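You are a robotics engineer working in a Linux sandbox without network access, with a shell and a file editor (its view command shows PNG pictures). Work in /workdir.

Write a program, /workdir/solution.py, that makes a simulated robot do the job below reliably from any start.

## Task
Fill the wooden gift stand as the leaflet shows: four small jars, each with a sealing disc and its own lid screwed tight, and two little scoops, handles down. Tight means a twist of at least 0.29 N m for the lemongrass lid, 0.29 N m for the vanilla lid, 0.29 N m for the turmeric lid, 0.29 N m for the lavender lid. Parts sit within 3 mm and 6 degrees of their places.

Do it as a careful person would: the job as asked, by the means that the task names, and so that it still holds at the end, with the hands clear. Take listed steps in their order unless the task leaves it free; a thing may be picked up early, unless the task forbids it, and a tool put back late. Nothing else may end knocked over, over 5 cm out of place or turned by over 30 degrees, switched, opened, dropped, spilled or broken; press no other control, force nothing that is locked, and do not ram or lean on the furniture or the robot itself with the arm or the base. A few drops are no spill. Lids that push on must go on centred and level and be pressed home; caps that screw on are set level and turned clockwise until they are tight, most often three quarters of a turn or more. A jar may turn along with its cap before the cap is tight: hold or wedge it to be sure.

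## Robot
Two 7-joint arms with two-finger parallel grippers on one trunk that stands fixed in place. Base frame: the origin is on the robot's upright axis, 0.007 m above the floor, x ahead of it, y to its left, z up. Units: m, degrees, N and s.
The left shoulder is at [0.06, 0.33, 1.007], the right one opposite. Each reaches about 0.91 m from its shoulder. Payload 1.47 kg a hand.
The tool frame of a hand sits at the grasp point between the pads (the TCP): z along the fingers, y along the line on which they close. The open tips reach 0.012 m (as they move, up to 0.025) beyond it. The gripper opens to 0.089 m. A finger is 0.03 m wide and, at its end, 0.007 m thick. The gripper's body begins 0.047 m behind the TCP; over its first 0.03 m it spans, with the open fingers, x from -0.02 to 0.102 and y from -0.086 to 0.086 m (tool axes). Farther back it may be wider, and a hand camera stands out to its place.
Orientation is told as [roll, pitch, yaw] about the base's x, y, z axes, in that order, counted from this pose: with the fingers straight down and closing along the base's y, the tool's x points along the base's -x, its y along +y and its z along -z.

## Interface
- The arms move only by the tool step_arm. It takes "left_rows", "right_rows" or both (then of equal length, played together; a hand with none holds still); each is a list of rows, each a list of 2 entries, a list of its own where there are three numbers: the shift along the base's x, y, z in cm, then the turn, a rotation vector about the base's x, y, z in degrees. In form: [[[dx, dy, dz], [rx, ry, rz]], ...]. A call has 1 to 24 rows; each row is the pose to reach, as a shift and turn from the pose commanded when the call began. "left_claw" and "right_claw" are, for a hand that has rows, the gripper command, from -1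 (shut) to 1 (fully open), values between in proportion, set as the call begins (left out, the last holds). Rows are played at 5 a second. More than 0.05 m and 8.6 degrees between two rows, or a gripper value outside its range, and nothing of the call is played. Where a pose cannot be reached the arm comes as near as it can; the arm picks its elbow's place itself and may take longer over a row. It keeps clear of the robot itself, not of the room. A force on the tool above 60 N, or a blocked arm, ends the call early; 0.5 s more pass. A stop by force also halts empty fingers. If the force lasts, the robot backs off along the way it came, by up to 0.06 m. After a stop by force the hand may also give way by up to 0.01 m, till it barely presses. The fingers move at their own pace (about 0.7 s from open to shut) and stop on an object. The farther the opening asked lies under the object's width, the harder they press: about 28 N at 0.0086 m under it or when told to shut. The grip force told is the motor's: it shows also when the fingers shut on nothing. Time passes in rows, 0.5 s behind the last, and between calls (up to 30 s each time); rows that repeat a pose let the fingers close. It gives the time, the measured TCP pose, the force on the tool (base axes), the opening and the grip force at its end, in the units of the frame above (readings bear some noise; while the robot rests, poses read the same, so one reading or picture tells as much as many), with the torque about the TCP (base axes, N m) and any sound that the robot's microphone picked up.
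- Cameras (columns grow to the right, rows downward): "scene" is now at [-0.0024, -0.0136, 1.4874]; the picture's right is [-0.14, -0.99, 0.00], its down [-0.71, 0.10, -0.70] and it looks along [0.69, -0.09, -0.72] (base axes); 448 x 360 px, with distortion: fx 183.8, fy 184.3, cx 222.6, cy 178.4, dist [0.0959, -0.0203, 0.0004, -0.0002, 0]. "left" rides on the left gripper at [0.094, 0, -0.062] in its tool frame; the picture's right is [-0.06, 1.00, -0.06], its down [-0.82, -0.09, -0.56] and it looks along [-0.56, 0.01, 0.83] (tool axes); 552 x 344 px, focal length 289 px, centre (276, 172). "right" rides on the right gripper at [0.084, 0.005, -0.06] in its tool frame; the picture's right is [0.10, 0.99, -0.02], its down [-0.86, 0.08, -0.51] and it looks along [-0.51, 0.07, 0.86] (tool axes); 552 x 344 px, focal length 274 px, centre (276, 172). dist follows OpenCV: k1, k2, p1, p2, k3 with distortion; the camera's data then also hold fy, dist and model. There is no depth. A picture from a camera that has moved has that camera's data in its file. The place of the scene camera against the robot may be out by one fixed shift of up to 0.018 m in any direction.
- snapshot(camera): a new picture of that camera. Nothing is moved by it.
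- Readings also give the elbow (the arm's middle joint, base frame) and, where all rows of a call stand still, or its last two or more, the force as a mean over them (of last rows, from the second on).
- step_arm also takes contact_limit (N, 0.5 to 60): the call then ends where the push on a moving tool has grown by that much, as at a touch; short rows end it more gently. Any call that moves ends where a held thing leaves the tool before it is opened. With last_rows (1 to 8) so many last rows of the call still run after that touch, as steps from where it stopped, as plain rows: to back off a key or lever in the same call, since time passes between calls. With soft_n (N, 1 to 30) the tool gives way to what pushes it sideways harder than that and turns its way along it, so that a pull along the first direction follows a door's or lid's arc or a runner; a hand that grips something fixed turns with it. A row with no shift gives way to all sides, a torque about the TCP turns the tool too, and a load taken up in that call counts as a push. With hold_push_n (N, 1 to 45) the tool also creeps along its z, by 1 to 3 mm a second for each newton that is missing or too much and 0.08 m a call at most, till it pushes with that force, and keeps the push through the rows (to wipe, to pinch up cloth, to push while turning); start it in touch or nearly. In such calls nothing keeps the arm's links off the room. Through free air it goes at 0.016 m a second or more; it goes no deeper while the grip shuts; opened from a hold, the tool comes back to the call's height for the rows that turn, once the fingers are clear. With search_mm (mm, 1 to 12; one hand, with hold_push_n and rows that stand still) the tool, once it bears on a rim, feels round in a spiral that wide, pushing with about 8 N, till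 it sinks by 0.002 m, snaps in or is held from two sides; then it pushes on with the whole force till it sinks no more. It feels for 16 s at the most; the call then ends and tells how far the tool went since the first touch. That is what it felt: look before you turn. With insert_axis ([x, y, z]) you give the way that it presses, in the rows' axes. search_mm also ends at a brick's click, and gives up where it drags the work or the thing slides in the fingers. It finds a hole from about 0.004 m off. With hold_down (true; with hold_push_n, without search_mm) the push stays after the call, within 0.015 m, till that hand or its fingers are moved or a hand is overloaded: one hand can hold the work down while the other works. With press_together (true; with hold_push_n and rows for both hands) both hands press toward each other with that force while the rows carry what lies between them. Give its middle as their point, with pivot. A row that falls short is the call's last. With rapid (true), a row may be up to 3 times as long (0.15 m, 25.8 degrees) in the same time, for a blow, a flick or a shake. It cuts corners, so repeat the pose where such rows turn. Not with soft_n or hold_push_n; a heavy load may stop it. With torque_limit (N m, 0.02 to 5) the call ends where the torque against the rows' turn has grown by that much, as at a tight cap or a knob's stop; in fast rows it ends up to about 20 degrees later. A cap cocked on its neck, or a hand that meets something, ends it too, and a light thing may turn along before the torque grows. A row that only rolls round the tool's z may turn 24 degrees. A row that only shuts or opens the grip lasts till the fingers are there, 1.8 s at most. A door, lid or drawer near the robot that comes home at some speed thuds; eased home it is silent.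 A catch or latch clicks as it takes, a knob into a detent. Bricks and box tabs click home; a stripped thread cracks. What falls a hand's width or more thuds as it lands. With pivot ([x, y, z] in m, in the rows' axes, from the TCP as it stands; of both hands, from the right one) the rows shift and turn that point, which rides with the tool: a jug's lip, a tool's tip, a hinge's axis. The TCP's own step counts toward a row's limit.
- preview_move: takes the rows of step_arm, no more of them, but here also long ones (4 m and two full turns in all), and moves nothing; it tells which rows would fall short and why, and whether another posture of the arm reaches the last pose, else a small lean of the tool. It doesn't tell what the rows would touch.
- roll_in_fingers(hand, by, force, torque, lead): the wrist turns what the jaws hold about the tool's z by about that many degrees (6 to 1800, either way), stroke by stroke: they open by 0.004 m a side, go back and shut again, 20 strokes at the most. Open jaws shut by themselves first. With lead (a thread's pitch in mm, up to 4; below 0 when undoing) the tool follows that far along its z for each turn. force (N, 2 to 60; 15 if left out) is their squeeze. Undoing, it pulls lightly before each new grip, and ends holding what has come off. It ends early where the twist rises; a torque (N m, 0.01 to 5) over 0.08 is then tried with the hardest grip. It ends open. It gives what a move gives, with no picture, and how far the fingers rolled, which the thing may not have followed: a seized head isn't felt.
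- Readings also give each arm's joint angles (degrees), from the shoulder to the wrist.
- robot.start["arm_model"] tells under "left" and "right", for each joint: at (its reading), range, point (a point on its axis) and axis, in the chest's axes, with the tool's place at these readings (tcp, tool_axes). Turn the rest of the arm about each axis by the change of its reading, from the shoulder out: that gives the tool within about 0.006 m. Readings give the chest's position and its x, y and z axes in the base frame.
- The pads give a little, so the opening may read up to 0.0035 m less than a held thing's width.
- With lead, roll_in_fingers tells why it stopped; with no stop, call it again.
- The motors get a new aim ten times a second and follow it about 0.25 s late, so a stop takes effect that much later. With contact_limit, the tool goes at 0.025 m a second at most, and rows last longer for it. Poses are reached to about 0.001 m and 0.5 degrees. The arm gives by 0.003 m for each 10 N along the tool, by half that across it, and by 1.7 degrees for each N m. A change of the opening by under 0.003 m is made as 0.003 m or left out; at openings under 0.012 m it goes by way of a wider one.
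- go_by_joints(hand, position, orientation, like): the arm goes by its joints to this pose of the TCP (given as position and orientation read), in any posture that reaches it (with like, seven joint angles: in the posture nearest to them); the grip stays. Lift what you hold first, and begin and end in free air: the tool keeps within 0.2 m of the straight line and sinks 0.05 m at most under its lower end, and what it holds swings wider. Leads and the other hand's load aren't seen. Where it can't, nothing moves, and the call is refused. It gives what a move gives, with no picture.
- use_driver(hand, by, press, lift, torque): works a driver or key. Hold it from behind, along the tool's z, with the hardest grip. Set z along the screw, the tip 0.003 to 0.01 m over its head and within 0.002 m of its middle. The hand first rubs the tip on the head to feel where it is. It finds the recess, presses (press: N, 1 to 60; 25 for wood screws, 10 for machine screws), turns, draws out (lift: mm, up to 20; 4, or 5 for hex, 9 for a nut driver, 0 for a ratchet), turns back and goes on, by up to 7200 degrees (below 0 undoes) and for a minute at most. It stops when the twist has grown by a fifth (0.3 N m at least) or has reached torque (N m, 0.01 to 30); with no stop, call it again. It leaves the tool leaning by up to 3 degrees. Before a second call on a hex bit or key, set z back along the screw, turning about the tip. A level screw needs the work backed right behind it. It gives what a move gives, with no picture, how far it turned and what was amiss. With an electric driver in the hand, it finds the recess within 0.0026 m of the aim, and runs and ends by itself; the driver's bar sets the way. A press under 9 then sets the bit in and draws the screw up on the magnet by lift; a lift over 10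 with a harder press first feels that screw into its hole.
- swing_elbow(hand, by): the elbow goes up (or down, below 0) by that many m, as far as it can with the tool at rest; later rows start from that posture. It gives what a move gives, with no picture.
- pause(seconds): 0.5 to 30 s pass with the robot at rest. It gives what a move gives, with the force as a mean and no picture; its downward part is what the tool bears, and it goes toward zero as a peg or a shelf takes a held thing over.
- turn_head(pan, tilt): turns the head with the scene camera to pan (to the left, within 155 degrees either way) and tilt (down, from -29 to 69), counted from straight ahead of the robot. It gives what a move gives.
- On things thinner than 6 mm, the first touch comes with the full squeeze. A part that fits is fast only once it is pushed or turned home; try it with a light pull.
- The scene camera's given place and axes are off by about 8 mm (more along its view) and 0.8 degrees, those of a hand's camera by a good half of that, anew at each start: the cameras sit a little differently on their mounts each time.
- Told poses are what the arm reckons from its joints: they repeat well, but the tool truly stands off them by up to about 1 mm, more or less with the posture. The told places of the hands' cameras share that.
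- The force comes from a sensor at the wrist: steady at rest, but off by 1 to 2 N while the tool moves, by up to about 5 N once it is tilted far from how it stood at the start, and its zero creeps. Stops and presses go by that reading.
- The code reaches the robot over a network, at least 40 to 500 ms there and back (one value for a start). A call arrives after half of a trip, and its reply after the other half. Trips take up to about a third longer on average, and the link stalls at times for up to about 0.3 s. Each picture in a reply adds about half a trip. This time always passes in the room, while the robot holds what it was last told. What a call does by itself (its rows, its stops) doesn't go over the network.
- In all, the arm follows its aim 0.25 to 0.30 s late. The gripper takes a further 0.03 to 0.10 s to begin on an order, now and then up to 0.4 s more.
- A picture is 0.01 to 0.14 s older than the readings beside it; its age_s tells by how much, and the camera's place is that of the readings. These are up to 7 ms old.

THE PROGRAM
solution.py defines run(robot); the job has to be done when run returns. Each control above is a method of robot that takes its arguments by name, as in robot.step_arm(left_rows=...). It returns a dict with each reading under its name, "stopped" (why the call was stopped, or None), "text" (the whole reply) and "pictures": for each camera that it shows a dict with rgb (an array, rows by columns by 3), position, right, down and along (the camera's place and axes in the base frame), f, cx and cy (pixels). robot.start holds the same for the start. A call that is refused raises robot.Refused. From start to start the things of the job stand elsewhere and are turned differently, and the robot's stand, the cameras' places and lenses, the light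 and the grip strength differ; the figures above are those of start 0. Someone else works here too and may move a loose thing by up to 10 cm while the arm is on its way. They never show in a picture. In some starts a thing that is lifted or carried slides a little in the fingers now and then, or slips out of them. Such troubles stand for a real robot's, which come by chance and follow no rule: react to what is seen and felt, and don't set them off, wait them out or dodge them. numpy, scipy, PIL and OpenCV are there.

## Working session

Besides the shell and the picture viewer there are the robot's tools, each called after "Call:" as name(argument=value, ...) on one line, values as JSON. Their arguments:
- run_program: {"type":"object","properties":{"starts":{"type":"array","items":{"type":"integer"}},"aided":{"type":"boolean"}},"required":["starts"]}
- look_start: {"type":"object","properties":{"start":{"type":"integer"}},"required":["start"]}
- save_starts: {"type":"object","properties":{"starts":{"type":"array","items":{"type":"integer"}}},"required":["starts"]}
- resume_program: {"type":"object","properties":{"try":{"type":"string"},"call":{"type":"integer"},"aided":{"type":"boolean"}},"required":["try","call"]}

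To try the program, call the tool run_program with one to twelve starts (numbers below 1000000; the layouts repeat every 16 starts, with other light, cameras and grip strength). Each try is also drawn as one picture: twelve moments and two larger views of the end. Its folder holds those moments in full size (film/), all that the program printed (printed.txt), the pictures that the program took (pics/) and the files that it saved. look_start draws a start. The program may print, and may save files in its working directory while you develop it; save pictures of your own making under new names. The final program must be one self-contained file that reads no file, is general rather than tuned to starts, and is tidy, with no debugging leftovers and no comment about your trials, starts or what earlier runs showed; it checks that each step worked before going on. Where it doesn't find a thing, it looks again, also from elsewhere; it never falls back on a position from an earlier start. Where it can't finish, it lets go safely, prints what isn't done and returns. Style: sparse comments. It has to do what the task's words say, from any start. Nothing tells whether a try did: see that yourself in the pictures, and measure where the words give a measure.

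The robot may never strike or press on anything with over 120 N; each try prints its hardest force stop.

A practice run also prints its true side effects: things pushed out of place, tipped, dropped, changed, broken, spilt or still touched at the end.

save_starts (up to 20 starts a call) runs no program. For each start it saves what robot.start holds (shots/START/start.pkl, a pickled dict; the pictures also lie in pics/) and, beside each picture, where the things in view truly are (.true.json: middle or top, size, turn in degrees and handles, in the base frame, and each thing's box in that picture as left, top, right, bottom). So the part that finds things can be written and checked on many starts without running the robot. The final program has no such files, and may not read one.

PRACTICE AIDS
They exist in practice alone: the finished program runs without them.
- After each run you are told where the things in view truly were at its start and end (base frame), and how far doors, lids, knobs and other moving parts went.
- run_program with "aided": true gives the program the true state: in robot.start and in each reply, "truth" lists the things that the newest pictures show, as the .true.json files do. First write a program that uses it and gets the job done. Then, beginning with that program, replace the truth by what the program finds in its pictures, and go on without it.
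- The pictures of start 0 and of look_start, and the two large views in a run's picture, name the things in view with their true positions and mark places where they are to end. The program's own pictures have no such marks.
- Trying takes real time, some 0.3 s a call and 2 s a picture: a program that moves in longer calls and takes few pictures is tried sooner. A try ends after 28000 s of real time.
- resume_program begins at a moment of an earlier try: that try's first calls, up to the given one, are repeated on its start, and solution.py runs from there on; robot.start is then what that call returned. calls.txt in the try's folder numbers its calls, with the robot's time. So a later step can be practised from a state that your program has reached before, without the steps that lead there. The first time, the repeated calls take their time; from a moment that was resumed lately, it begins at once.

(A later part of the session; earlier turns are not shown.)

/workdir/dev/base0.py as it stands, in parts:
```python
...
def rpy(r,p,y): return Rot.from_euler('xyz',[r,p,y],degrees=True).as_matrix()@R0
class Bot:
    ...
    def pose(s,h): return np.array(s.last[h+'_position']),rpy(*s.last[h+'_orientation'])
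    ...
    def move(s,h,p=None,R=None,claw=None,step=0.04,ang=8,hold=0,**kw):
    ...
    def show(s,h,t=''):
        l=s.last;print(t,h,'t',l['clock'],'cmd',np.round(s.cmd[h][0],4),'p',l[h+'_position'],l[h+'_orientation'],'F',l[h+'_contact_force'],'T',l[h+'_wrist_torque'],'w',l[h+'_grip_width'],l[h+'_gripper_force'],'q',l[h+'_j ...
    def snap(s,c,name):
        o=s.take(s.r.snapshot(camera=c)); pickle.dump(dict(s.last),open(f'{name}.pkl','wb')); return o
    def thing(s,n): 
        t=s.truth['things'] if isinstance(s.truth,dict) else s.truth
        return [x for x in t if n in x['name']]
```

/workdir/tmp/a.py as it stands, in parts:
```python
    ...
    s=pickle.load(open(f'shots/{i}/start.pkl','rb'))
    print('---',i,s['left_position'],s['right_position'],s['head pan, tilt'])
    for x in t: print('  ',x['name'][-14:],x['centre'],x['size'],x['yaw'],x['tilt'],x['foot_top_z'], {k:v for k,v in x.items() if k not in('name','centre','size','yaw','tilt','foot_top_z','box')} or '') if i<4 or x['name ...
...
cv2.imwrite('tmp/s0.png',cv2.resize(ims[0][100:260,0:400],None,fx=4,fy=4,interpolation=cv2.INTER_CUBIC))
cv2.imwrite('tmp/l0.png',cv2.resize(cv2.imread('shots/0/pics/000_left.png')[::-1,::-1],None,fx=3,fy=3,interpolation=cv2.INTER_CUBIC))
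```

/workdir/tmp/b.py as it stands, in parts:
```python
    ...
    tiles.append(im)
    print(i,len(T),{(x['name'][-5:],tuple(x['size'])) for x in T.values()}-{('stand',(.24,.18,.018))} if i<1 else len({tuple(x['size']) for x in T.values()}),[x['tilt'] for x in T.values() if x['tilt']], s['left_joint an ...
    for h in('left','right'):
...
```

```bash
cd /workdir; cat > dev/tile.py <<'E'
import sys,cv2,numpy as np
out,sc,cols=sys.argv[1],float(sys.argv[2]),int(sys.argv[3])
ims=[]
for f in sys.argv[4:]:
    im=cv2.imread(f)
    if f.endswith('left.png') or f.endswith('right.png'): im=im[::-1,::-1]
    im=cv2.resize(np.ascontiguousarray(im),None,fx=sc,fy=sc,interpolation=cv2.INTER_CUBIC if sc>1 else cv2.INTER_AREA)
    cv2.putText(im,f.split('/')[-1][:-4],(3,12),0,0.45,(0,255,255)); ims.append(im)
H=max(i.shape[0] for i in ims);W=max(i.shape[1] for i in ims)
ims=[np.pad(i,((0,H-i.shape[0]),(0,W-i.shape[1]),(0,0))) for i in ims]
while len(ims)%cols: ims.append(ims[0]*0)
cv2.imwrite(out,np.vstack([np.hstack(ims[i:i+cols]) for i in range(0,len(ims),cols)]))
E
P=runs/002_start0/pics; python3 dev/tile.py tmp/t.png 1.5 2 $P/00[368]_left.png $P/010_left.png;  python3 dev/tile.py tmp/u.png 1.7 2 $P/01[37]_right.png $P/02*_right.png
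```

```text
(no output)
```

View /workdir/tmp/t.png

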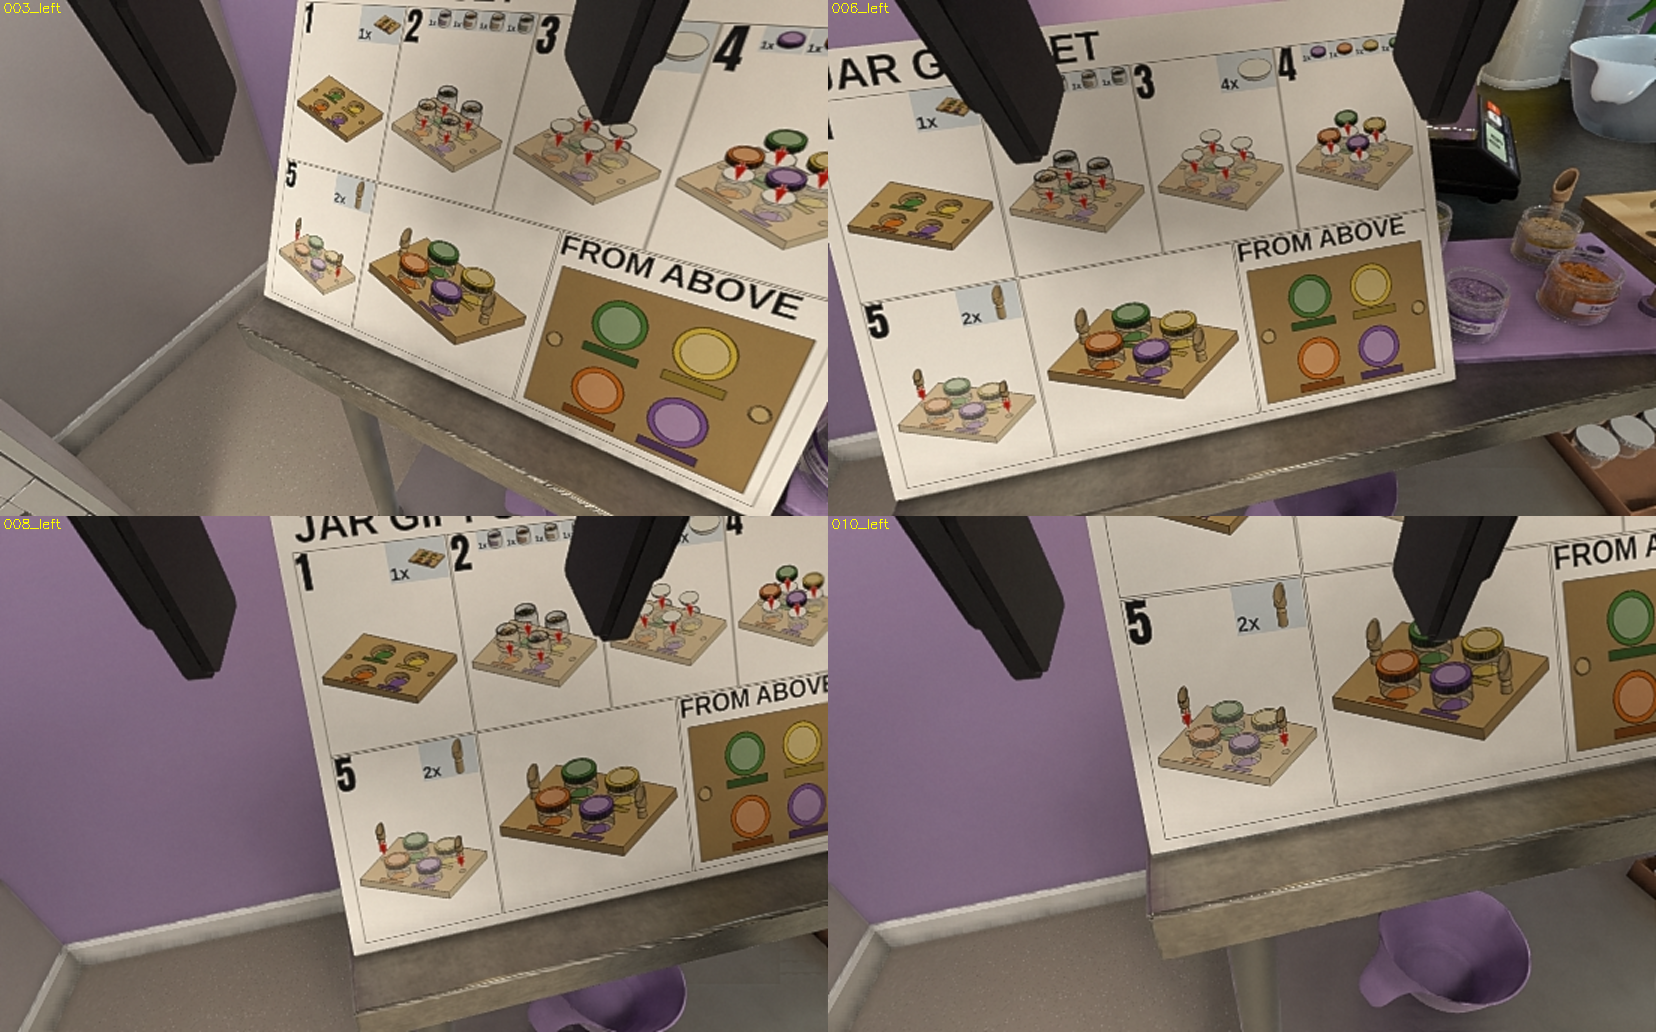

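View /workdir/tmp/u.png

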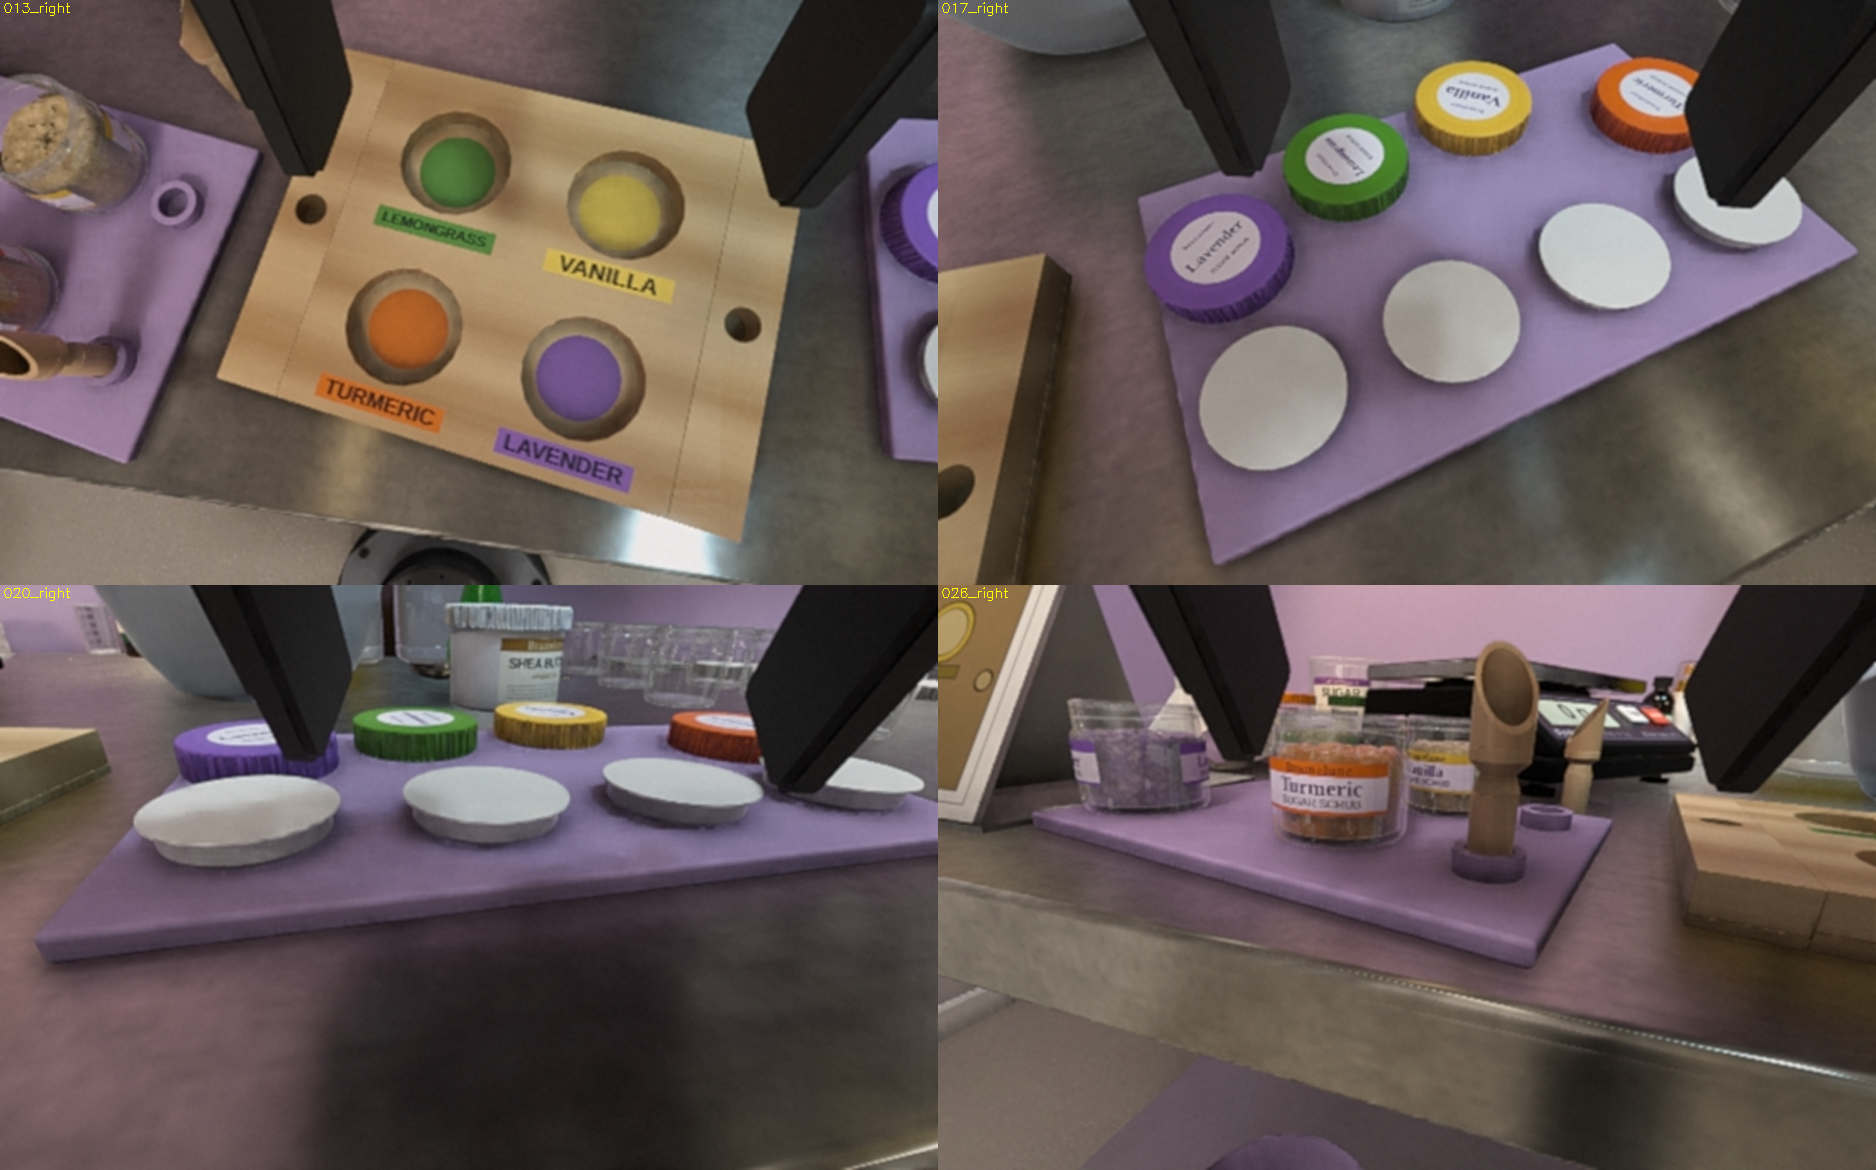

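```bash
cd /workdir; python3 - <<'E'
import json
for i in range(16):
    T={}
    for c in ('scene','left','right'):
        for x in json.load(open(f'shots/{i}/pics/000_{c}.true.json'))['things']:
            T[(x['name'],tuple(x['centre']))]=x
    for x in T.values():
        if 'leaflet' in x['name'] or x['tilt']: print(i,{k:v for k,v in x.items() if k!='box'})
E
pip list 2>/dev/null | head -40
cat dev/base0.py > solution.py; cat >> solution.py <<'E'
SH={'left':np.array([0.06,0.33,1.007]),'right':np.array([0.06,-0.33,1.007])}
def att(yaw,tilt,spin=0): return Rot.from_euler('ZY',[yaw,-tilt],degrees=True).as_matrix()@np.diag([1.,-1,-1])@Rot.from_euler('z',spin,degrees=True).as_matrix()
def az(h,p): return np.degrees(np.arctan2(p[1]-SH[h][1],p[0]-SH[h][0]))
def run(robot):
    b=Bot(robot)
    st=np.array(b.thing('gift stand')[0]['centre'])
    cam={}
    for h in SH:
        p,R=b.pose(h); pic=robot.start['pictures'][h]
        cam[h]=(R.T@(pic['position']-p),R.T@pic['along'])
        q7=b.last[h+'_joint angles'][6]; turn=-q7*np.sign(robot.start['arm_model'][h]['axis'][6][2])
        b.move(h,None,Rot.from_euler('z',turn,degrees=True).as_matrix()@R); b.show(h)
    home={'left':([0.36,0.33,1.2],att(0,0)),'right':([0.36,-0.4,1.2],att(0,0))}
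    for h in SH: b.move(h,*home[h]); b.show(h)
    def look(h,t,R,d,name):
        c,a=cam[h]; p=t-R@a*d-R@c
        b.move(h,p,R,hold=2); b.show(h,name); b.snap(h,name)
    for h in SH:
        a=az(h,st)
        for i,(dy,t,sp,d) in enumerate([(0,30,0,0.35),(0,30,0,0.22),(40,30,0,0.22),(-40,30,0,0.22),(0,55,0,0.22),(0,5,0,0.24),(0,15,70,0.25),(0,10,130,0.26),(0,20,0,0.3),(0,15,-70,0.25),(0,10,-130,0.26),(0,15,-20,0.28)]):
            look(h,st,att(a+dy,t,sp),d,f'cal_{h}_{i:02d}')
        b.move(h,*home[h])
    b.move('left',[0.45,0.05,1.12],att(0,0)); b.show('left')
    b.move('left',[0.45,0.05,1.12],att(90,0),claw=0.3); b.show('left')
    b.move('right',None,att(-90,0))
    b.move('right',[0.45,-0.2,1.15],att(-90,-55)); b.show('right'); b.snap('right','hand1')
    b.move('left',None,att(0,0)); b.snap('right','hand2')
    b.move('left',[0.3,0.33,1.2],att(0,0))
    b.move('right',[0.58,0.0,1.08],att(-90,-50)); b.show('right'); b.snap('right','leafside')
E
```

```text
4 {'name': 'jar leaflet', 'centre': [0.624, 0.695, 1.025], 'size': [0.42, 0.193, 0.265], 'yaw': -87.0, 'tilt': 0, 'foot_top_z': [0.892, 1.158]}
5 {'name': 'jar leaflet', 'centre': [0.608, 0.558, 1.03], 'size': [0.42, 0.193, 0.265], 'yaw': -87.0, 'tilt': 0, 'foot_top_z': [0.898, 1.163]}
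9 {'name': 'turmeric lid', 'centre': [0.616, -0.403, 0.907], 'size': [0.057, 0.057, 0.013], 'yaw': -116.0, 'tilt': 10, 'foot_top_z': [0.895, 0.92]}
10 {'name': 'turmeric lid', 'centre': [0.68, -0.558, 0.908], 'size': [0.057, 0.057, 0.013], 'yaw': 44.0, 'tilt': 9, 'foot_top_z': [0.897, 0.92]}
10 {'name': 'jar leaflet', 'centre': [0.707, 0.472, 1.03], 'size': [0.42, 0.193, 0.265], 'yaw': -96.0, 'tilt': 0, 'foot_top_z': [0.897, 1.163]}
11 {'name': 'jar leaflet', 'centre': [0.664, 0.507, 1.036], 'size': [0.42, 0.193, 0.265], 'yaw': -95.0, 'tilt': 0, 'foot_top_z': [0.904, 1.169]}
13 {'name': 'turmeric lid', 'centre': [0.631, -0.521, 0.906], 'size': [0.057, 0.057, 0.013], 'yaw': 25.0, 'tilt': 13, 'foot_top_z': [0.891, 0.921]}
```

Call:
run_program(starts=[0], aided=true)

```text
start 0: the program ran to its end; ended at 112 s after 64 calls; force stops 0; side effects: none; picture: runs/003_start0/film.png
truly, at the start (base frame, m): gift stand middle [0.559, -0.079, 0.902], turned -101.0 degrees; small lemongrass jar middle [0.653, 0.252, 0.924], turned 29.0 degrees; sealing disc middle [0.529, -0.284, 0.905], turned -179.0 degrees; small vanilla jar middle [0.597, 0.147, 0.924], turned -115.0 degrees; sealing disc middle [0.529, -0.352, 0.905], turned -179.0 degrees; small turmeric jar middle [0.522, 0.179, 0.924], turned -84.0 degrees; sealing disc middle [0.53, -0.42, 0.905], turned -179.0 degrees; small lavender jar middle [0.53, 0.281, 0.924], turned 40.0 degrees; sealing disc middle [0.531, -0.489, 0.905], turned -179.0 degrees; little wooden scoop middle [0.497, 0.116, 0.936], turned -65.0 degrees; little wooden scoop middle [0.653, 0.08, 0.928], turned -167.0 degrees; lemongrass lid middle [0.622, -0.344, 0.907], turned 14.0 degrees; vanilla lid middle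 [0.633, -0.416, 0.907], turned 44.0 degrees; turmeric lid middle [0.596, -0.497, 0.907], turned 14.0 degrees; lavender lid middle [0.595, -0.279, 0.907], turned -58.0 degrees; jar board middle [0.556, 0.188, 0.901], turned -103.0 degrees
truly, at the end (base frame, m): gift stand middle [0.559, -0.079, 0.902], turned -101.0 degrees; small lemongrass jar middle [0.653, 0.252, 0.924], turned 29.0 degrees; sealing disc middle [0.529, -0.284, 0.905], turned -179.0 degrees; small vanilla jar middle [0.597, 0.147, 0.924], turned -115.0 degrees; sealing disc middle [0.529, -0.352, 0.905], turned -179.0 degrees; small turmeric jar middle [0.522, 0.179, 0.924], turned -84.0 degrees; sealing disc middle [0.53, -0.42, 0.905], turned -179.0 degrees; small lavender jar middle [0.53, 0.281, 0.924], turned 40.0 degrees; sealing disc middle [0.531, -0.489, 0.905], turned -179.0 degrees; little wooden scoop middle [0.497, 0.116, 0.936], turned -65.0 degrees; little wooden scoop middle [0.653, 0.08, 0.928], turned -167.0 degrees; lemongrass lid middle [0.622, -0.344, 0.907], turned 14.0 degrees; vanilla lid middle [0.633, -0.416, 0.907], turned 44.0 degrees; turmeric lid middle [0.596, -0.497, 0.907], turned 14.0 degrees; lavender lid middle [0.595, -0.279, 0.907], turned -58.0 degrees; jar board middle [0.556, 0.188, 0.901], turned -103.0 degrees
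truly, parts that move: tare key slides from 0 (shut) to 2 (open) mm: -0 at the start, -0 to -0 on the way, -0 at the end
.2, 30.1, 166.8] F [-0.6, 0.1, 0.3] T [-0.01, -0.07, -0.01] w 0.0887 0.0 q [25.4, -1.3, 13.4, 115.9, -30.7, 50.3, 68.9]
cal_right_04 right t 67.2 cmd [ 0.4683 -0.1027  0.9997] p [0.4674, -0.1026, 0.9993] [-0.2, 54.8, -153.2] F [-0.9, 0.2, 0.7] T [-0.07, -0.01, -0.09] w 0.0887 0.0 q [-25.6, -24.6, 37.1, 154.0, -64.7, -25.5, 64.5]
cal_right_05 right t 70.5 cmd [ 0.5714 -0.0493  1.0531] p [0.5716, -0.0493, 1.0527] [-0.1, 5.2, -153.2] F [-0.7, 0.3, 0.5] T [-0.06, -0.09, -0.01] w 0.0887 0.0 q [50.1, 18.3, -26.3, 82.8, 8.5, 75.6, -3.3]
cal_right_06 right t 73.5 cmd [ 0.5675 -0.1112  1.0626] p [0.5671, -0.1111, 1.0626] [-14.3, 5.0, 136.2] F [-0.5, 0.1, 0.5] T [-0.04, -0.06, -0.02] w 0.0887 0.0 q [54.1, 2.6, -31.9, 103.2, 3.1, 59.4, 64.4]
cal_right_07 right t 76.3 cmd [ 0.5443 -0.1433  1.0627] p [0.5435, -0.1432, 1.0625] [-7.9, -6.3, 77.3] F [-1.0, 0.0, 0.8] T [-0.02, -0.13, -0.01] w 0.0887 0.0 q [52.2, -0.6, -31.3, 104.6, 0.5, 65.9, 123.9]
cal_right_08 right t 80.9 cmd [ 0.5436 -0.0587  1.1131] p [0.543, -0.0584, 1.1131] [-0.1, 19.8, -153.4] F [-0.5, 0.3, 0.2] T [-0.05, -0.07, -0.03] w 0.0887 0.1 q [53.8, -0.9, -23.9, 100.5, -1.5, 60.5, 3.7]
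cal_right_09 right t 83.8 cmd [ 0.4964 -0.0574  1.0521] p [0.4959, -0.0576, 1.0517] [14.1, 5.1, -82.6] F [-0.5, 0.0, 0.6] T [-0.02, -0.05, -0.01] w 0.0887 0.0 q [55.1, -5.3, -21.7, 113.0, -4.3, 57.1, -61.6]
cal_right_10 right t 86.6 cmd [ 0.4814 -0.0933  1.0568] p [0.4811, -0.0932, 1.0564] [7.8, -6.4, -23.7] F [-0.2, 0.3, 0.4] T [-0.06, -0.02, -0.01] w 0.0887 0.0 q [55.8, -8.1, -24.5, 113.0, -4.5, 64.4, -123.9]
cal_right_11 right t 90.6 cmd [ 0.5377 -0.0427  1.0905] p [0.5374, -0.0427, 1.0908] [5.2, 14.1, -132.7] F [-0.1, 0.6, 0.8] T [-0.1, 0.0, -0.02] w 0.0887 0.1 q [50.8, 3.4, -20.0, 97.5, 0.1, 64.3, -15.7]
 left t 95.8 cmd [0.45 0.05 1.12] p [0.4502, 0.05, 1.1207] [-0.3, 0.0, -179.9] F [-0.2, 0.3, -0.5] T [-0.01, -0.04, 0.01] w 0.0887 0.0 q [-67.8, -23.5, 84.8, 88.8, 23.2, 93.3, 18.1]
 left t 98.8 cmd [0.45 0.05 1.12] p [0.45, 0.0505, 1.121] [0.2, 0.2, -89.8] F [-0.4, 0.0, -0.2] T [0.02, -0.06, 0.0] w 0.058 0.0 q [-74.7, -42.7, 73.5, 87.0, 41.7, 103.2, 95.1]
 right t 104.1 cmd [ 0.45 -0.2   1.15] p [0.4496, -0.2, 1.1498] [0.3, -55.0, 89.6] F [-0.9, 0.2, 0.3] T [-0.07, -0.06, -0.1] w 0.0887 0.1 q [22.7, -18.5, -27.6, 118.7, 46.8, 84.5, 79.3]
 right t 112.0 cmd [0.58 0.   1.08] p [0.5802, 0.0003, 1.0797] [-0.3, -50.0, 90.4] F [-0.5, 0.2, 0.4] T [-0.08, -0.03, -0.06] w 0.0887 0.1 q [31.5, 13.8, -15.7, 95.3, 57.4, 66.9, 84.4]
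```

```bash
cd /workdir; P=runs/003_start0/pics; F=($(ls $P/*.png | grep -v 000_)); python3 dev/tile.py tmp/t.png 1.15 3 ${F[0]} ${F[1]} ${F[4]} ${F[24]} ${F[25]} ${F[26]}; sed 's/F \[.*q \[/ q [/' runs/003_start0/printed.txt | head -20
```

```text
 left t 4.2 cmd [0.382  0.0868 1.1867] p [0.3825, 0.0871, 1.1865] [0.0, -0.1, 143.2]  q [24.6, -10.1, 10.5, 91.1, 1.9, 98.9, -1.5]
 right t 8.5 cmd [ 0.3286 -0.2124  1.2305] p [0.3283, -0.2125, 1.2307] [-0.1, -0.1, -138.7]  q [33.1, -26.3, -5.8, 97.2, -2.7, 109.1, -14.2]
 left t 11.3 cmd [0.36 0.33 1.2 ] p [0.3607, 0.3298, 1.2] [0.1, 0.1, 180.0]  q [9.5, -28.1, -6.0, 104.2, -2.8, 103.6, 3.6]
 right t 13.2 cmd [ 0.36 -0.4   1.2 ] p [0.3594, -0.4006, 1.1996] [-0.1, -0.2, -179.9]  q [16.9, -28.7, -18.8, 103.0, -9.1, 104.4, -2.2]
cal_left_00 left t 17.2 cmd [ 0.5434 -0.0598  1.1498] p [0.5437, -0.0594, 1.1496] [-0.2, 30.1, 140.7]  q [24.9, 6.0, 14.9, 91.8, -2.2, 52.4, 0.9]
cal_left_01 left t 19.2 cmd [ 0.5352 -0.0551  1.0201] p [0.535, -0.0545, 1.02] [-0.2, 30.1, 140.6]  q [24.6, 6.5, 14.8, 112.5, -3.2, 31.2, 1.9]
cal_left_02 left t 21.5 cmd [ 0.5254 -0.0759  1.0201] p [0.5253, -0.0755, 1.0201] [-0.1, 30.1, -179.5]  q [38.4, 12.9, 10.0, 100.4, -32.3, 50.5, 65.6]
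cal_left_03 left t 24.9 cmd [ 0.5562 -0.0454  1.0201] p [0.5561, -0.045, 1.0204] [-0.1, 30.0, 100.6]  q [9.8, 14.7, 23.6, 99.7, 21.7, 47.9, -59.8]
cal_left_04 left t 28.0 cmd [ 0.4991 -0.0254  0.9949] p [0.4987, -0.0254, 0.9947] [0.1, 55.1, 140.7]  q [-42.9, 8.4, 91.9, 140.1, 39.4, -20.1, -39.0]
cal_left_05 left t 30.6 cmd [ 0.584  -0.0947  1.0407] p [0.5837, -0.0944, 1.0405] [0.1, 4.9, 140.5]  q [-121.6, -51.5, 126.4, 41.1, 40.9, 94.7, -13.4]
cal_left_06 left t 33.6 cmd [ 0.5177 -0.1004  1.0461] p [0.5174, -0.1004, 1.0461] [-14.1, 5.3, 69.9]  q [-94.4, -26.7, 125.1, 84.8, 24.9, 65.1, -80.5]
cal_left_07 left t 36.4 cmd [ 0.4881 -0.0761  1.0466] p [0.4882, -0.0765, 1.0471] [-7.7, -6.3, 11.0]  q [-96.9, -19.2, 132.5, 88.7, 15.4, 68.5, -135.5]
cal_left_08 left t 40.9 cmd [ 0.5672 -0.0801  1.1018] p [0.5672, -0.0795, 1.1019] [0.0, 19.9, 140.7]  q [-97.3, -33.3, 114.5, 74.4, 36.2, 71.4, -18.8]
cal_left_09 left t 43.9 cmd [ 0.5682 -0.028   1.0442] p [0.5682, -0.0276, 1.0445] [14.2, 5.0, -148.6]  q [-91.4, -38.4, 102.7, 85.3, 44.8, 72.6, 40.9]
cal_left_10 left t 46.6 cmd [ 0.5345 -0.0102  1.0455] p [0.5348, -0.0097, 1.0458] [7.7, -6.6, -89.5]  q [-85.0, -44.2, 90.8, 88.0, 49.7, 82.4, 97.6]
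cal_left_11 left t 50.6 cmd [ 0.5851 -0.0672  1.0801] p [0.5847, -0.0665, 1.081] [5.2, 14.0, 161.3]  q [-105.4, -39.0, 116.1, 66.9, 39.8, 78.9, -0.9]
cal_right_00 right t 56.8 cmd [ 0.5097 -0.0719  1.159 ] p [0.5093, -0.0712, 1.1585] [0.0, 30.0, -153.3]  q [30.7, -14.1, 0.0, 111.8, -2.5, 52.3, 5.0]
cal_right_01 right t 58.8 cmd [ 0.5128 -0.0803  1.0293] p [0.5121, -0.0808, 1.029] [0.0, 30.0, -153.4]  q [29.5, -12.0, -0.4, 131.2, -2.6, 30.9, 4.4]
cal_right_02 right t 61.2 cmd [ 0.5244 -0.1097  1.0293] p [0.524, -0.1097, 1.0297] [-0.2, 30.2, -113.1]  q [38.1, -7.6, -19.4, 122.7, 27.5, 47.0, -64.3]
cal_right_03 right t 64.5 cmd [ 0.5228 -0.0503  1.0293] p [0.5223, -0.0502, 1.0294] [0.2, 30.1, 166.8]  q [25.4, -1.3, 13.4, 115.9, -30.7, 50.3, 68.9]
```

View /workdir/tmp/t.png

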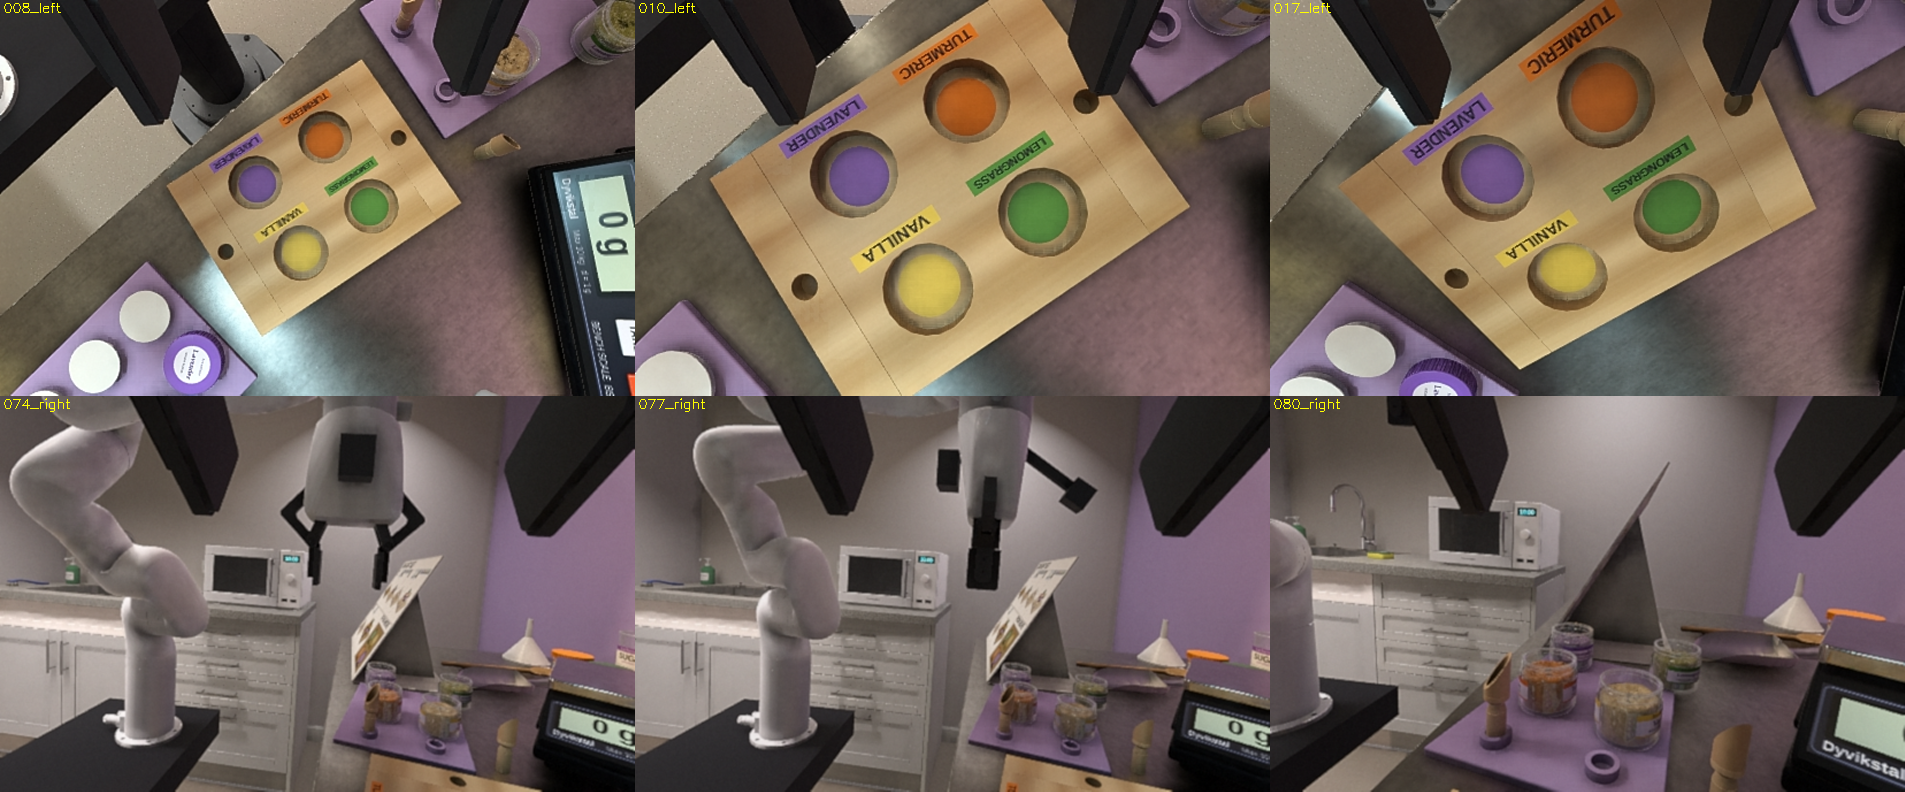

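```bash
cd /workdir; cat > tmp/c.py <<'E'
import sys; sys.path.insert(0,'dev')
from base0 import *
def proj(p,P):
    d=P-p['position']; z=d@p['along']; return np.stack([p['cx']+p['f']*(d@p['right'])/z,p['cy']+p['f']*(d@p['down'])/z],-1)
out=[]
for n,ax in(('hand1',1),('hand2',0)):
    s=pickle.load(open(f'runs/003_start0/{n}.pkl','rb')); p=s['pictures']['right']
    t=np.array(s['left_position']);R=rpy(*s['left_orientation'])
    u,v=np.meshgrid(np.arange(-120,120,.3),np.arange(-160,40,.3))
    P=t+u[...,None]*R[:,ax]/1000+v[...,None]*R[:,2]/1000
    m=proj(p,P).astype(np.float32); im=cv2.remap(p['rgb'],m[...,0],m[...,1],cv2.INTER_CUBIC)[...,::-1].copy()
    im=(255*(im/255)**.6).astype(np.uint8)
    for k in range(-120,120,20):
        x=int((k+120)/.3); im[::4,x]=(0,255,0); cv2.putText(im,str(k),(x,12),0,.4,(0,0,255))
    for k in range(-160,40,20):
        x=int((k+160)/.3); im[x,::4]=(0,255,0); cv2.putText(im,str(k),(0,x),0,.4,(0,0,255))
    out.append(im)
cv2.imwrite('tmp/t.png',np.hstack(out))
E
python3 tmp/c.py
```

```text
(no output)
```

View /workdir/tmp/t.png

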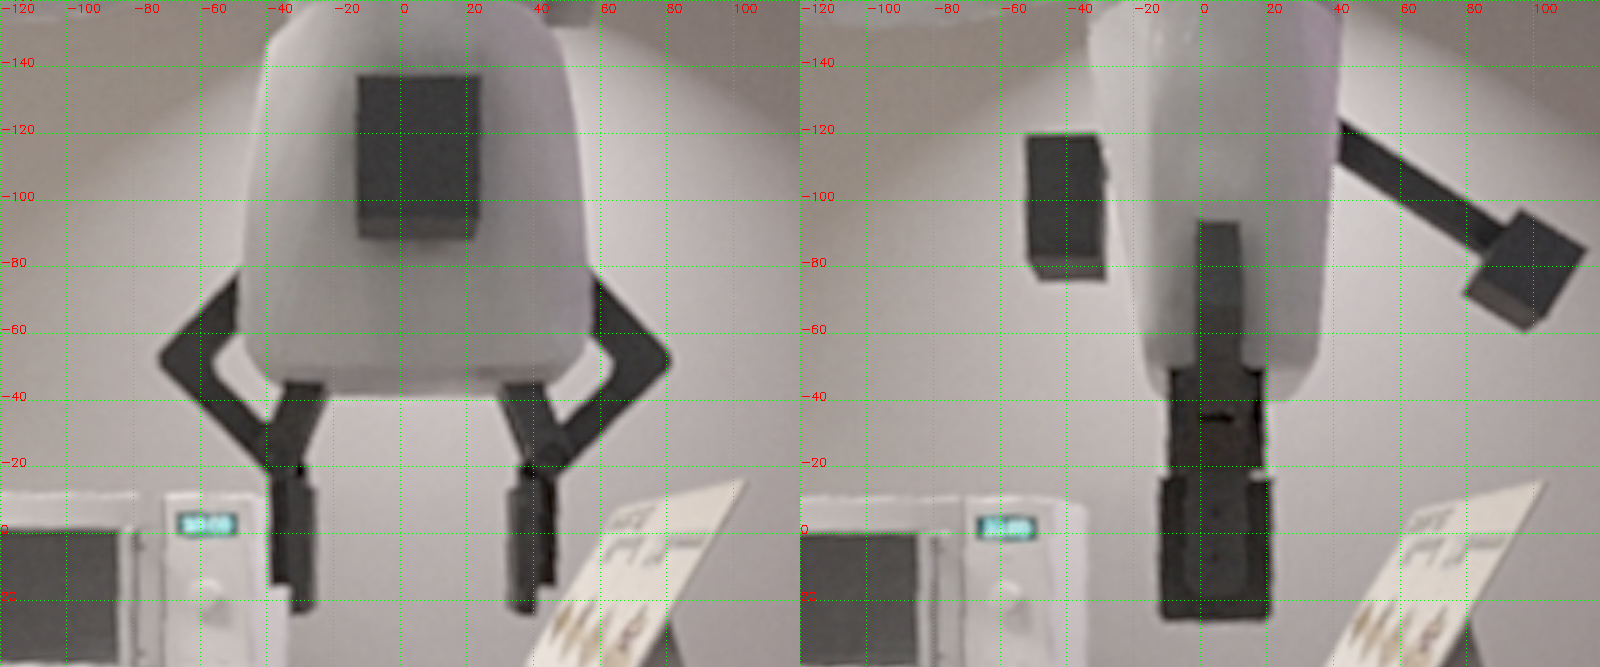

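```bash
cd /workdir; cat > tmp/d.py <<'E'
import sys; sys.path.insert(0,'dev')
from base0 import *
from scipy.optimize import least_squares
from scipy.ndimage import gaussian_filter1d
np.set_printoptions(precision=2,suppress=True,linewidth=160)
def proj(p,P):
    d=P-p['position']; z=d@p['along']; return np.stack([p['cx']+p['f']*(d@p['right'])/z,p['cy']+p['f']*(d@p['down'])/z],-1)
def samp(p,P):
    m=proj(p,P).astype(np.float32); return cv2.remap(p['rgb'].astype(np.float32),m[...,0],m[...,1],cv2.INTER_CUBIC)
def ring(p,c,r,w):
    c=np.array(c,float)
    for it,ww in enumerate((w,w*.6,0.002,0.002)):
        a=np.linspace(0,2*np.pi,72,endpoint=False); u=np.stack([np.cos(a),np.sin(a),0*a],1); rr=r+np.linspace(-ww,ww,41)
        S=samp(p,c+u[:,None]*rr[None,:,None]); d=np.median(S[:,:5],(0,1))-np.median(S[:,-5:],(0,1)); g=-gaussian_filter1d(S@d,2,axis=1,order=1,mode='nearest')
        k=g.argmax(1); E=c[:2]+u[:,:2]*rr[k][:,None]
        s=least_squares(lambda x:(np.linalg.norm(E-x[:2],axis=1)-x[2])*1000,[*c[:2],r],loss='cauchy',f_scale=.3,x_scale=.001); c[:2]=s.x[:2]; r=s.x[2]
    return c,r,np.median(abs(s.fun))
st=np.array([0.559,-0.079,0.911]); a=np.radians(-101); ex=np.array([np.cos(a),np.sin(a),0]); ey=np.array([-np.sin(a),np.cos(a),0])
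p=pickle.load(open('runs/003_start0/cal_right_01.pkl','rb'))['pictures']['right']
u,v=np.meshgrid(np.arange(-130,130,.3),np.arange(100,-100,-.3))
im=samp(p,st+u[...,None]*ex/1000+v[...,None]*ey/1000).clip(0,255).astype(np.uint8)[...,::-1].copy()
for k in range(-120,130,20): x=int((k+130)/.3); im[::4,x]=(255,0,0); cv2.putText(im,str(k),(x,12),0,.4,(0,0,255))
for k in range(-80,100,20): x=int((100-k)/.3); im[x,::4]=(255,0,0); cv2.putText(im,str(k),(0,x),0,.4,(0,0,255))
cv2.imwrite('tmp/t.png',im)
F=[(-.041,.043,-.012,.02),(.041,.043,-.012,.02),(-.041,-.037,-.012,.02),(.041,-.037,-.012,.02),(-.102,.003,0,.008),(.102,.003,0,.008)]
F+=[(x,y,0,.0265) for x,y,_,_ in F[:4]]
for h in('left','right'):
    S=[pickle.load(open(f'runs/003_start0/cal_{h}_{i:02d}.pkl','rb')) for i in range(12)]
    for s in S[:3]:
        q=s['pictures'][h]; R=rpy(*s[h+'_orientation']); print(1000*R.T@(q['position']-s[h+'_position']),1000*R.T@q['along'])
    X=np.array([st+x*ex+y*ey+[0,0,z] for x,y,z,r in F]); x0=np.zeros(8)
    def fix(q,x):
        M=np.stack([q['right'],q['down'],q['along']],1); N=M@Rot.from_rotvec(x[3:6],degrees=True).as_matrix()
        return dict(q,position=q['position']+M@x[:3]/1000,right=N[:,0],down=N[:,1],along=N[:,2],f=q['f']*(1+x[6]/100))
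    for it in range(3):
        obs=[];rad=[[] for _ in F]
        for i,s in enumerate(S):
            q=fix(s['pictures'][h],x0)
            for j in range(len(F) if it else 4):
                c,r,e=ring(q,X[j],F[j][3],.007 if it==0 else .003 if it==1 else .0015); uv=proj(q,c)
                if e<.2 and abs(r-F[j][3])<.003: obs.append((i,j,uv)); rad[j].append(r)
        def res(x):
            Y=x[8:].reshape(-1,3)/1000; Q=[fix(s['pictures'][h],x) for s in S]
            return np.concatenate([proj(Q[i],Y[j])-uv for i,j,uv in obs]+[(Y-X).ravel()*10,x[7:8]])
        r=least_squares(res,np.r_[x0,X.ravel()*1000],loss='soft_l1',f_scale=.3); x0=r.x[:8]; X=r.x[8:].reshape(-1,3)/1000
        if it==0: X[6:,:2]=X[:4,:2]; m=X[:4].mean(0); e=(X[1]+X[3]-X[0]-X[2]);e/=np.linalg.norm(e); X[4,:2]=(m-.102*e)[:2]; X[5,:2]=(m+.102*e)[:2]
        print(h,x0,len(obs),'rms',np.sqrt(np.mean(r.fun[:2*len(obs)]**2)),np.median(abs(r.fun[:2*len(obs)])))
    for j in range(len(F)): d=(X[j]-st)*1000; print(j,np.array([d@ex,d@ey,d[2]]),len(rad[j]),np.round(np.median(rad[j])*1000,2),np.round(np.std(rad[j])*1000,2))
    R=r.fun[:2*len(obs)].reshape(-1,2); print(np.array([np.median(R[[o[0]==i for o in obs]],0) for i in range(12)]).T)
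E
python3 tmp/d.py
```

```text
[ 93.23   1.04 -63.17] [-562.91   12.63  826.4 ]
[ 93.17   0.8  -63.32] [-563.28   12.99  826.18]
[ 93.15   0.82 -63.21] [-562.96   12.21  826.39]
left [-0.4  -3.22  3.02 -0.03 -0.43  0.67 -1.04 -0.  ] 32 rms 0.14094251833453084 0.08381996163477368
left [-0.46 -3.33  3.7  -0.06 -0.41  0.51 -0.17  0.  ] 108 rms 0.1552771873461131 0.09278396203265515
left [-0.48 -3.37  3.8  -0.07 -0.4   0.52 -0.06  0.  ] 115 rms 0.1620531220108969 0.09750216898123654
0 [-42.29  42.66 -11.99] 12 19.89 0.04
1 [ 42.69  42.09 -12.  ] 8 20.05 0.04
2 [-42.76 -42.31 -11.9 ] 12 19.88 0.04
3 [ 42.23 -42.84 -11.84] 11 19.91 0.04
4 [-104.97    0.48   -0.37] 12 8.07 0.06
5 [104.93  -0.74  -0.35] 12 8.07 0.07
6 [-42.25  42.61  -0.5 ] 12 27.59 0.06
7 [42.7  42.1  -0.63] 12 27.64 0.06
8 [-42.78 -42.37  -0.45] 12 27.59 0.03
9 [ 42.22 -42.88  -0.4 ] 12 27.64 0.06
[[ 0.02 -0.05  0.01 -0.03 -0.03  0.39  0.01  0.08 -0.14 -0.17 -0.15  0.17]
 [-0.04 -0.33  0.01 -0.08  0.18  0.14  0.17  0.11 -0.05 -0.07  0.04 -0.1 ]]
[ 83.64   4.62 -58.4 ] [-507.31   68.49  859.04]
[ 84.09   4.54 -58.26] [-507.24   68.6   859.07]
[ 83.92   4.61 -58.2 ] [-505.93   68.45  859.92]
right [-0.65  3.42 -0.98 -0.05  0.72 -0.09 -1.36  0.  ] 16 rms 0.1343000722049243 0.07026961805776466
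right [-0.53  4.05  1.6   0.1   0.71 -0.72 -1.82 -0.  ] 83 rms 0.17104003677000562 0.09874741789245434
right [-0.56  3.94  2.16  0.08  0.71 -0.7  -1.19 -0.  ] 98 rms 0.18891754175309525 0.11689340805790494
0 [-43.31  42.13 -11.9 ] 10 20.06 0.05
1 [ 42.38  42.47 -11.23] 6 20.35 0.08
2 [-42.74 -43.48 -11.85] 8 20.03 0.03
3 [ 42.86 -43.   -11.69] 12 20.1 0.05
4 [-105.79   -1.16   -0.44] 9 7.99 0.04
5 [105.46   0.13   0.28] 9 7.8 0.12
6 [-43.23  42.1   -0.44] 11 27.89 0.03
7 [42.32 42.61 -0.38] 11 27.97 0.07
8 [-42.67 -43.45  -0.46] 10 27.83 0.06
9 [ 42.81 -43.    -0.23] 12 27.91 0.08
[[-0.19 -0.02 -0.11 -0.22 -0.42  0.16  0.37  0.05 -0.07  0.12  0.18  0.27]
 [-0.06  0.02  0.14 -0.3   0.02  0.16 -0.11  0.12 -0.01  0.05 -0.1   0.  ]]
```

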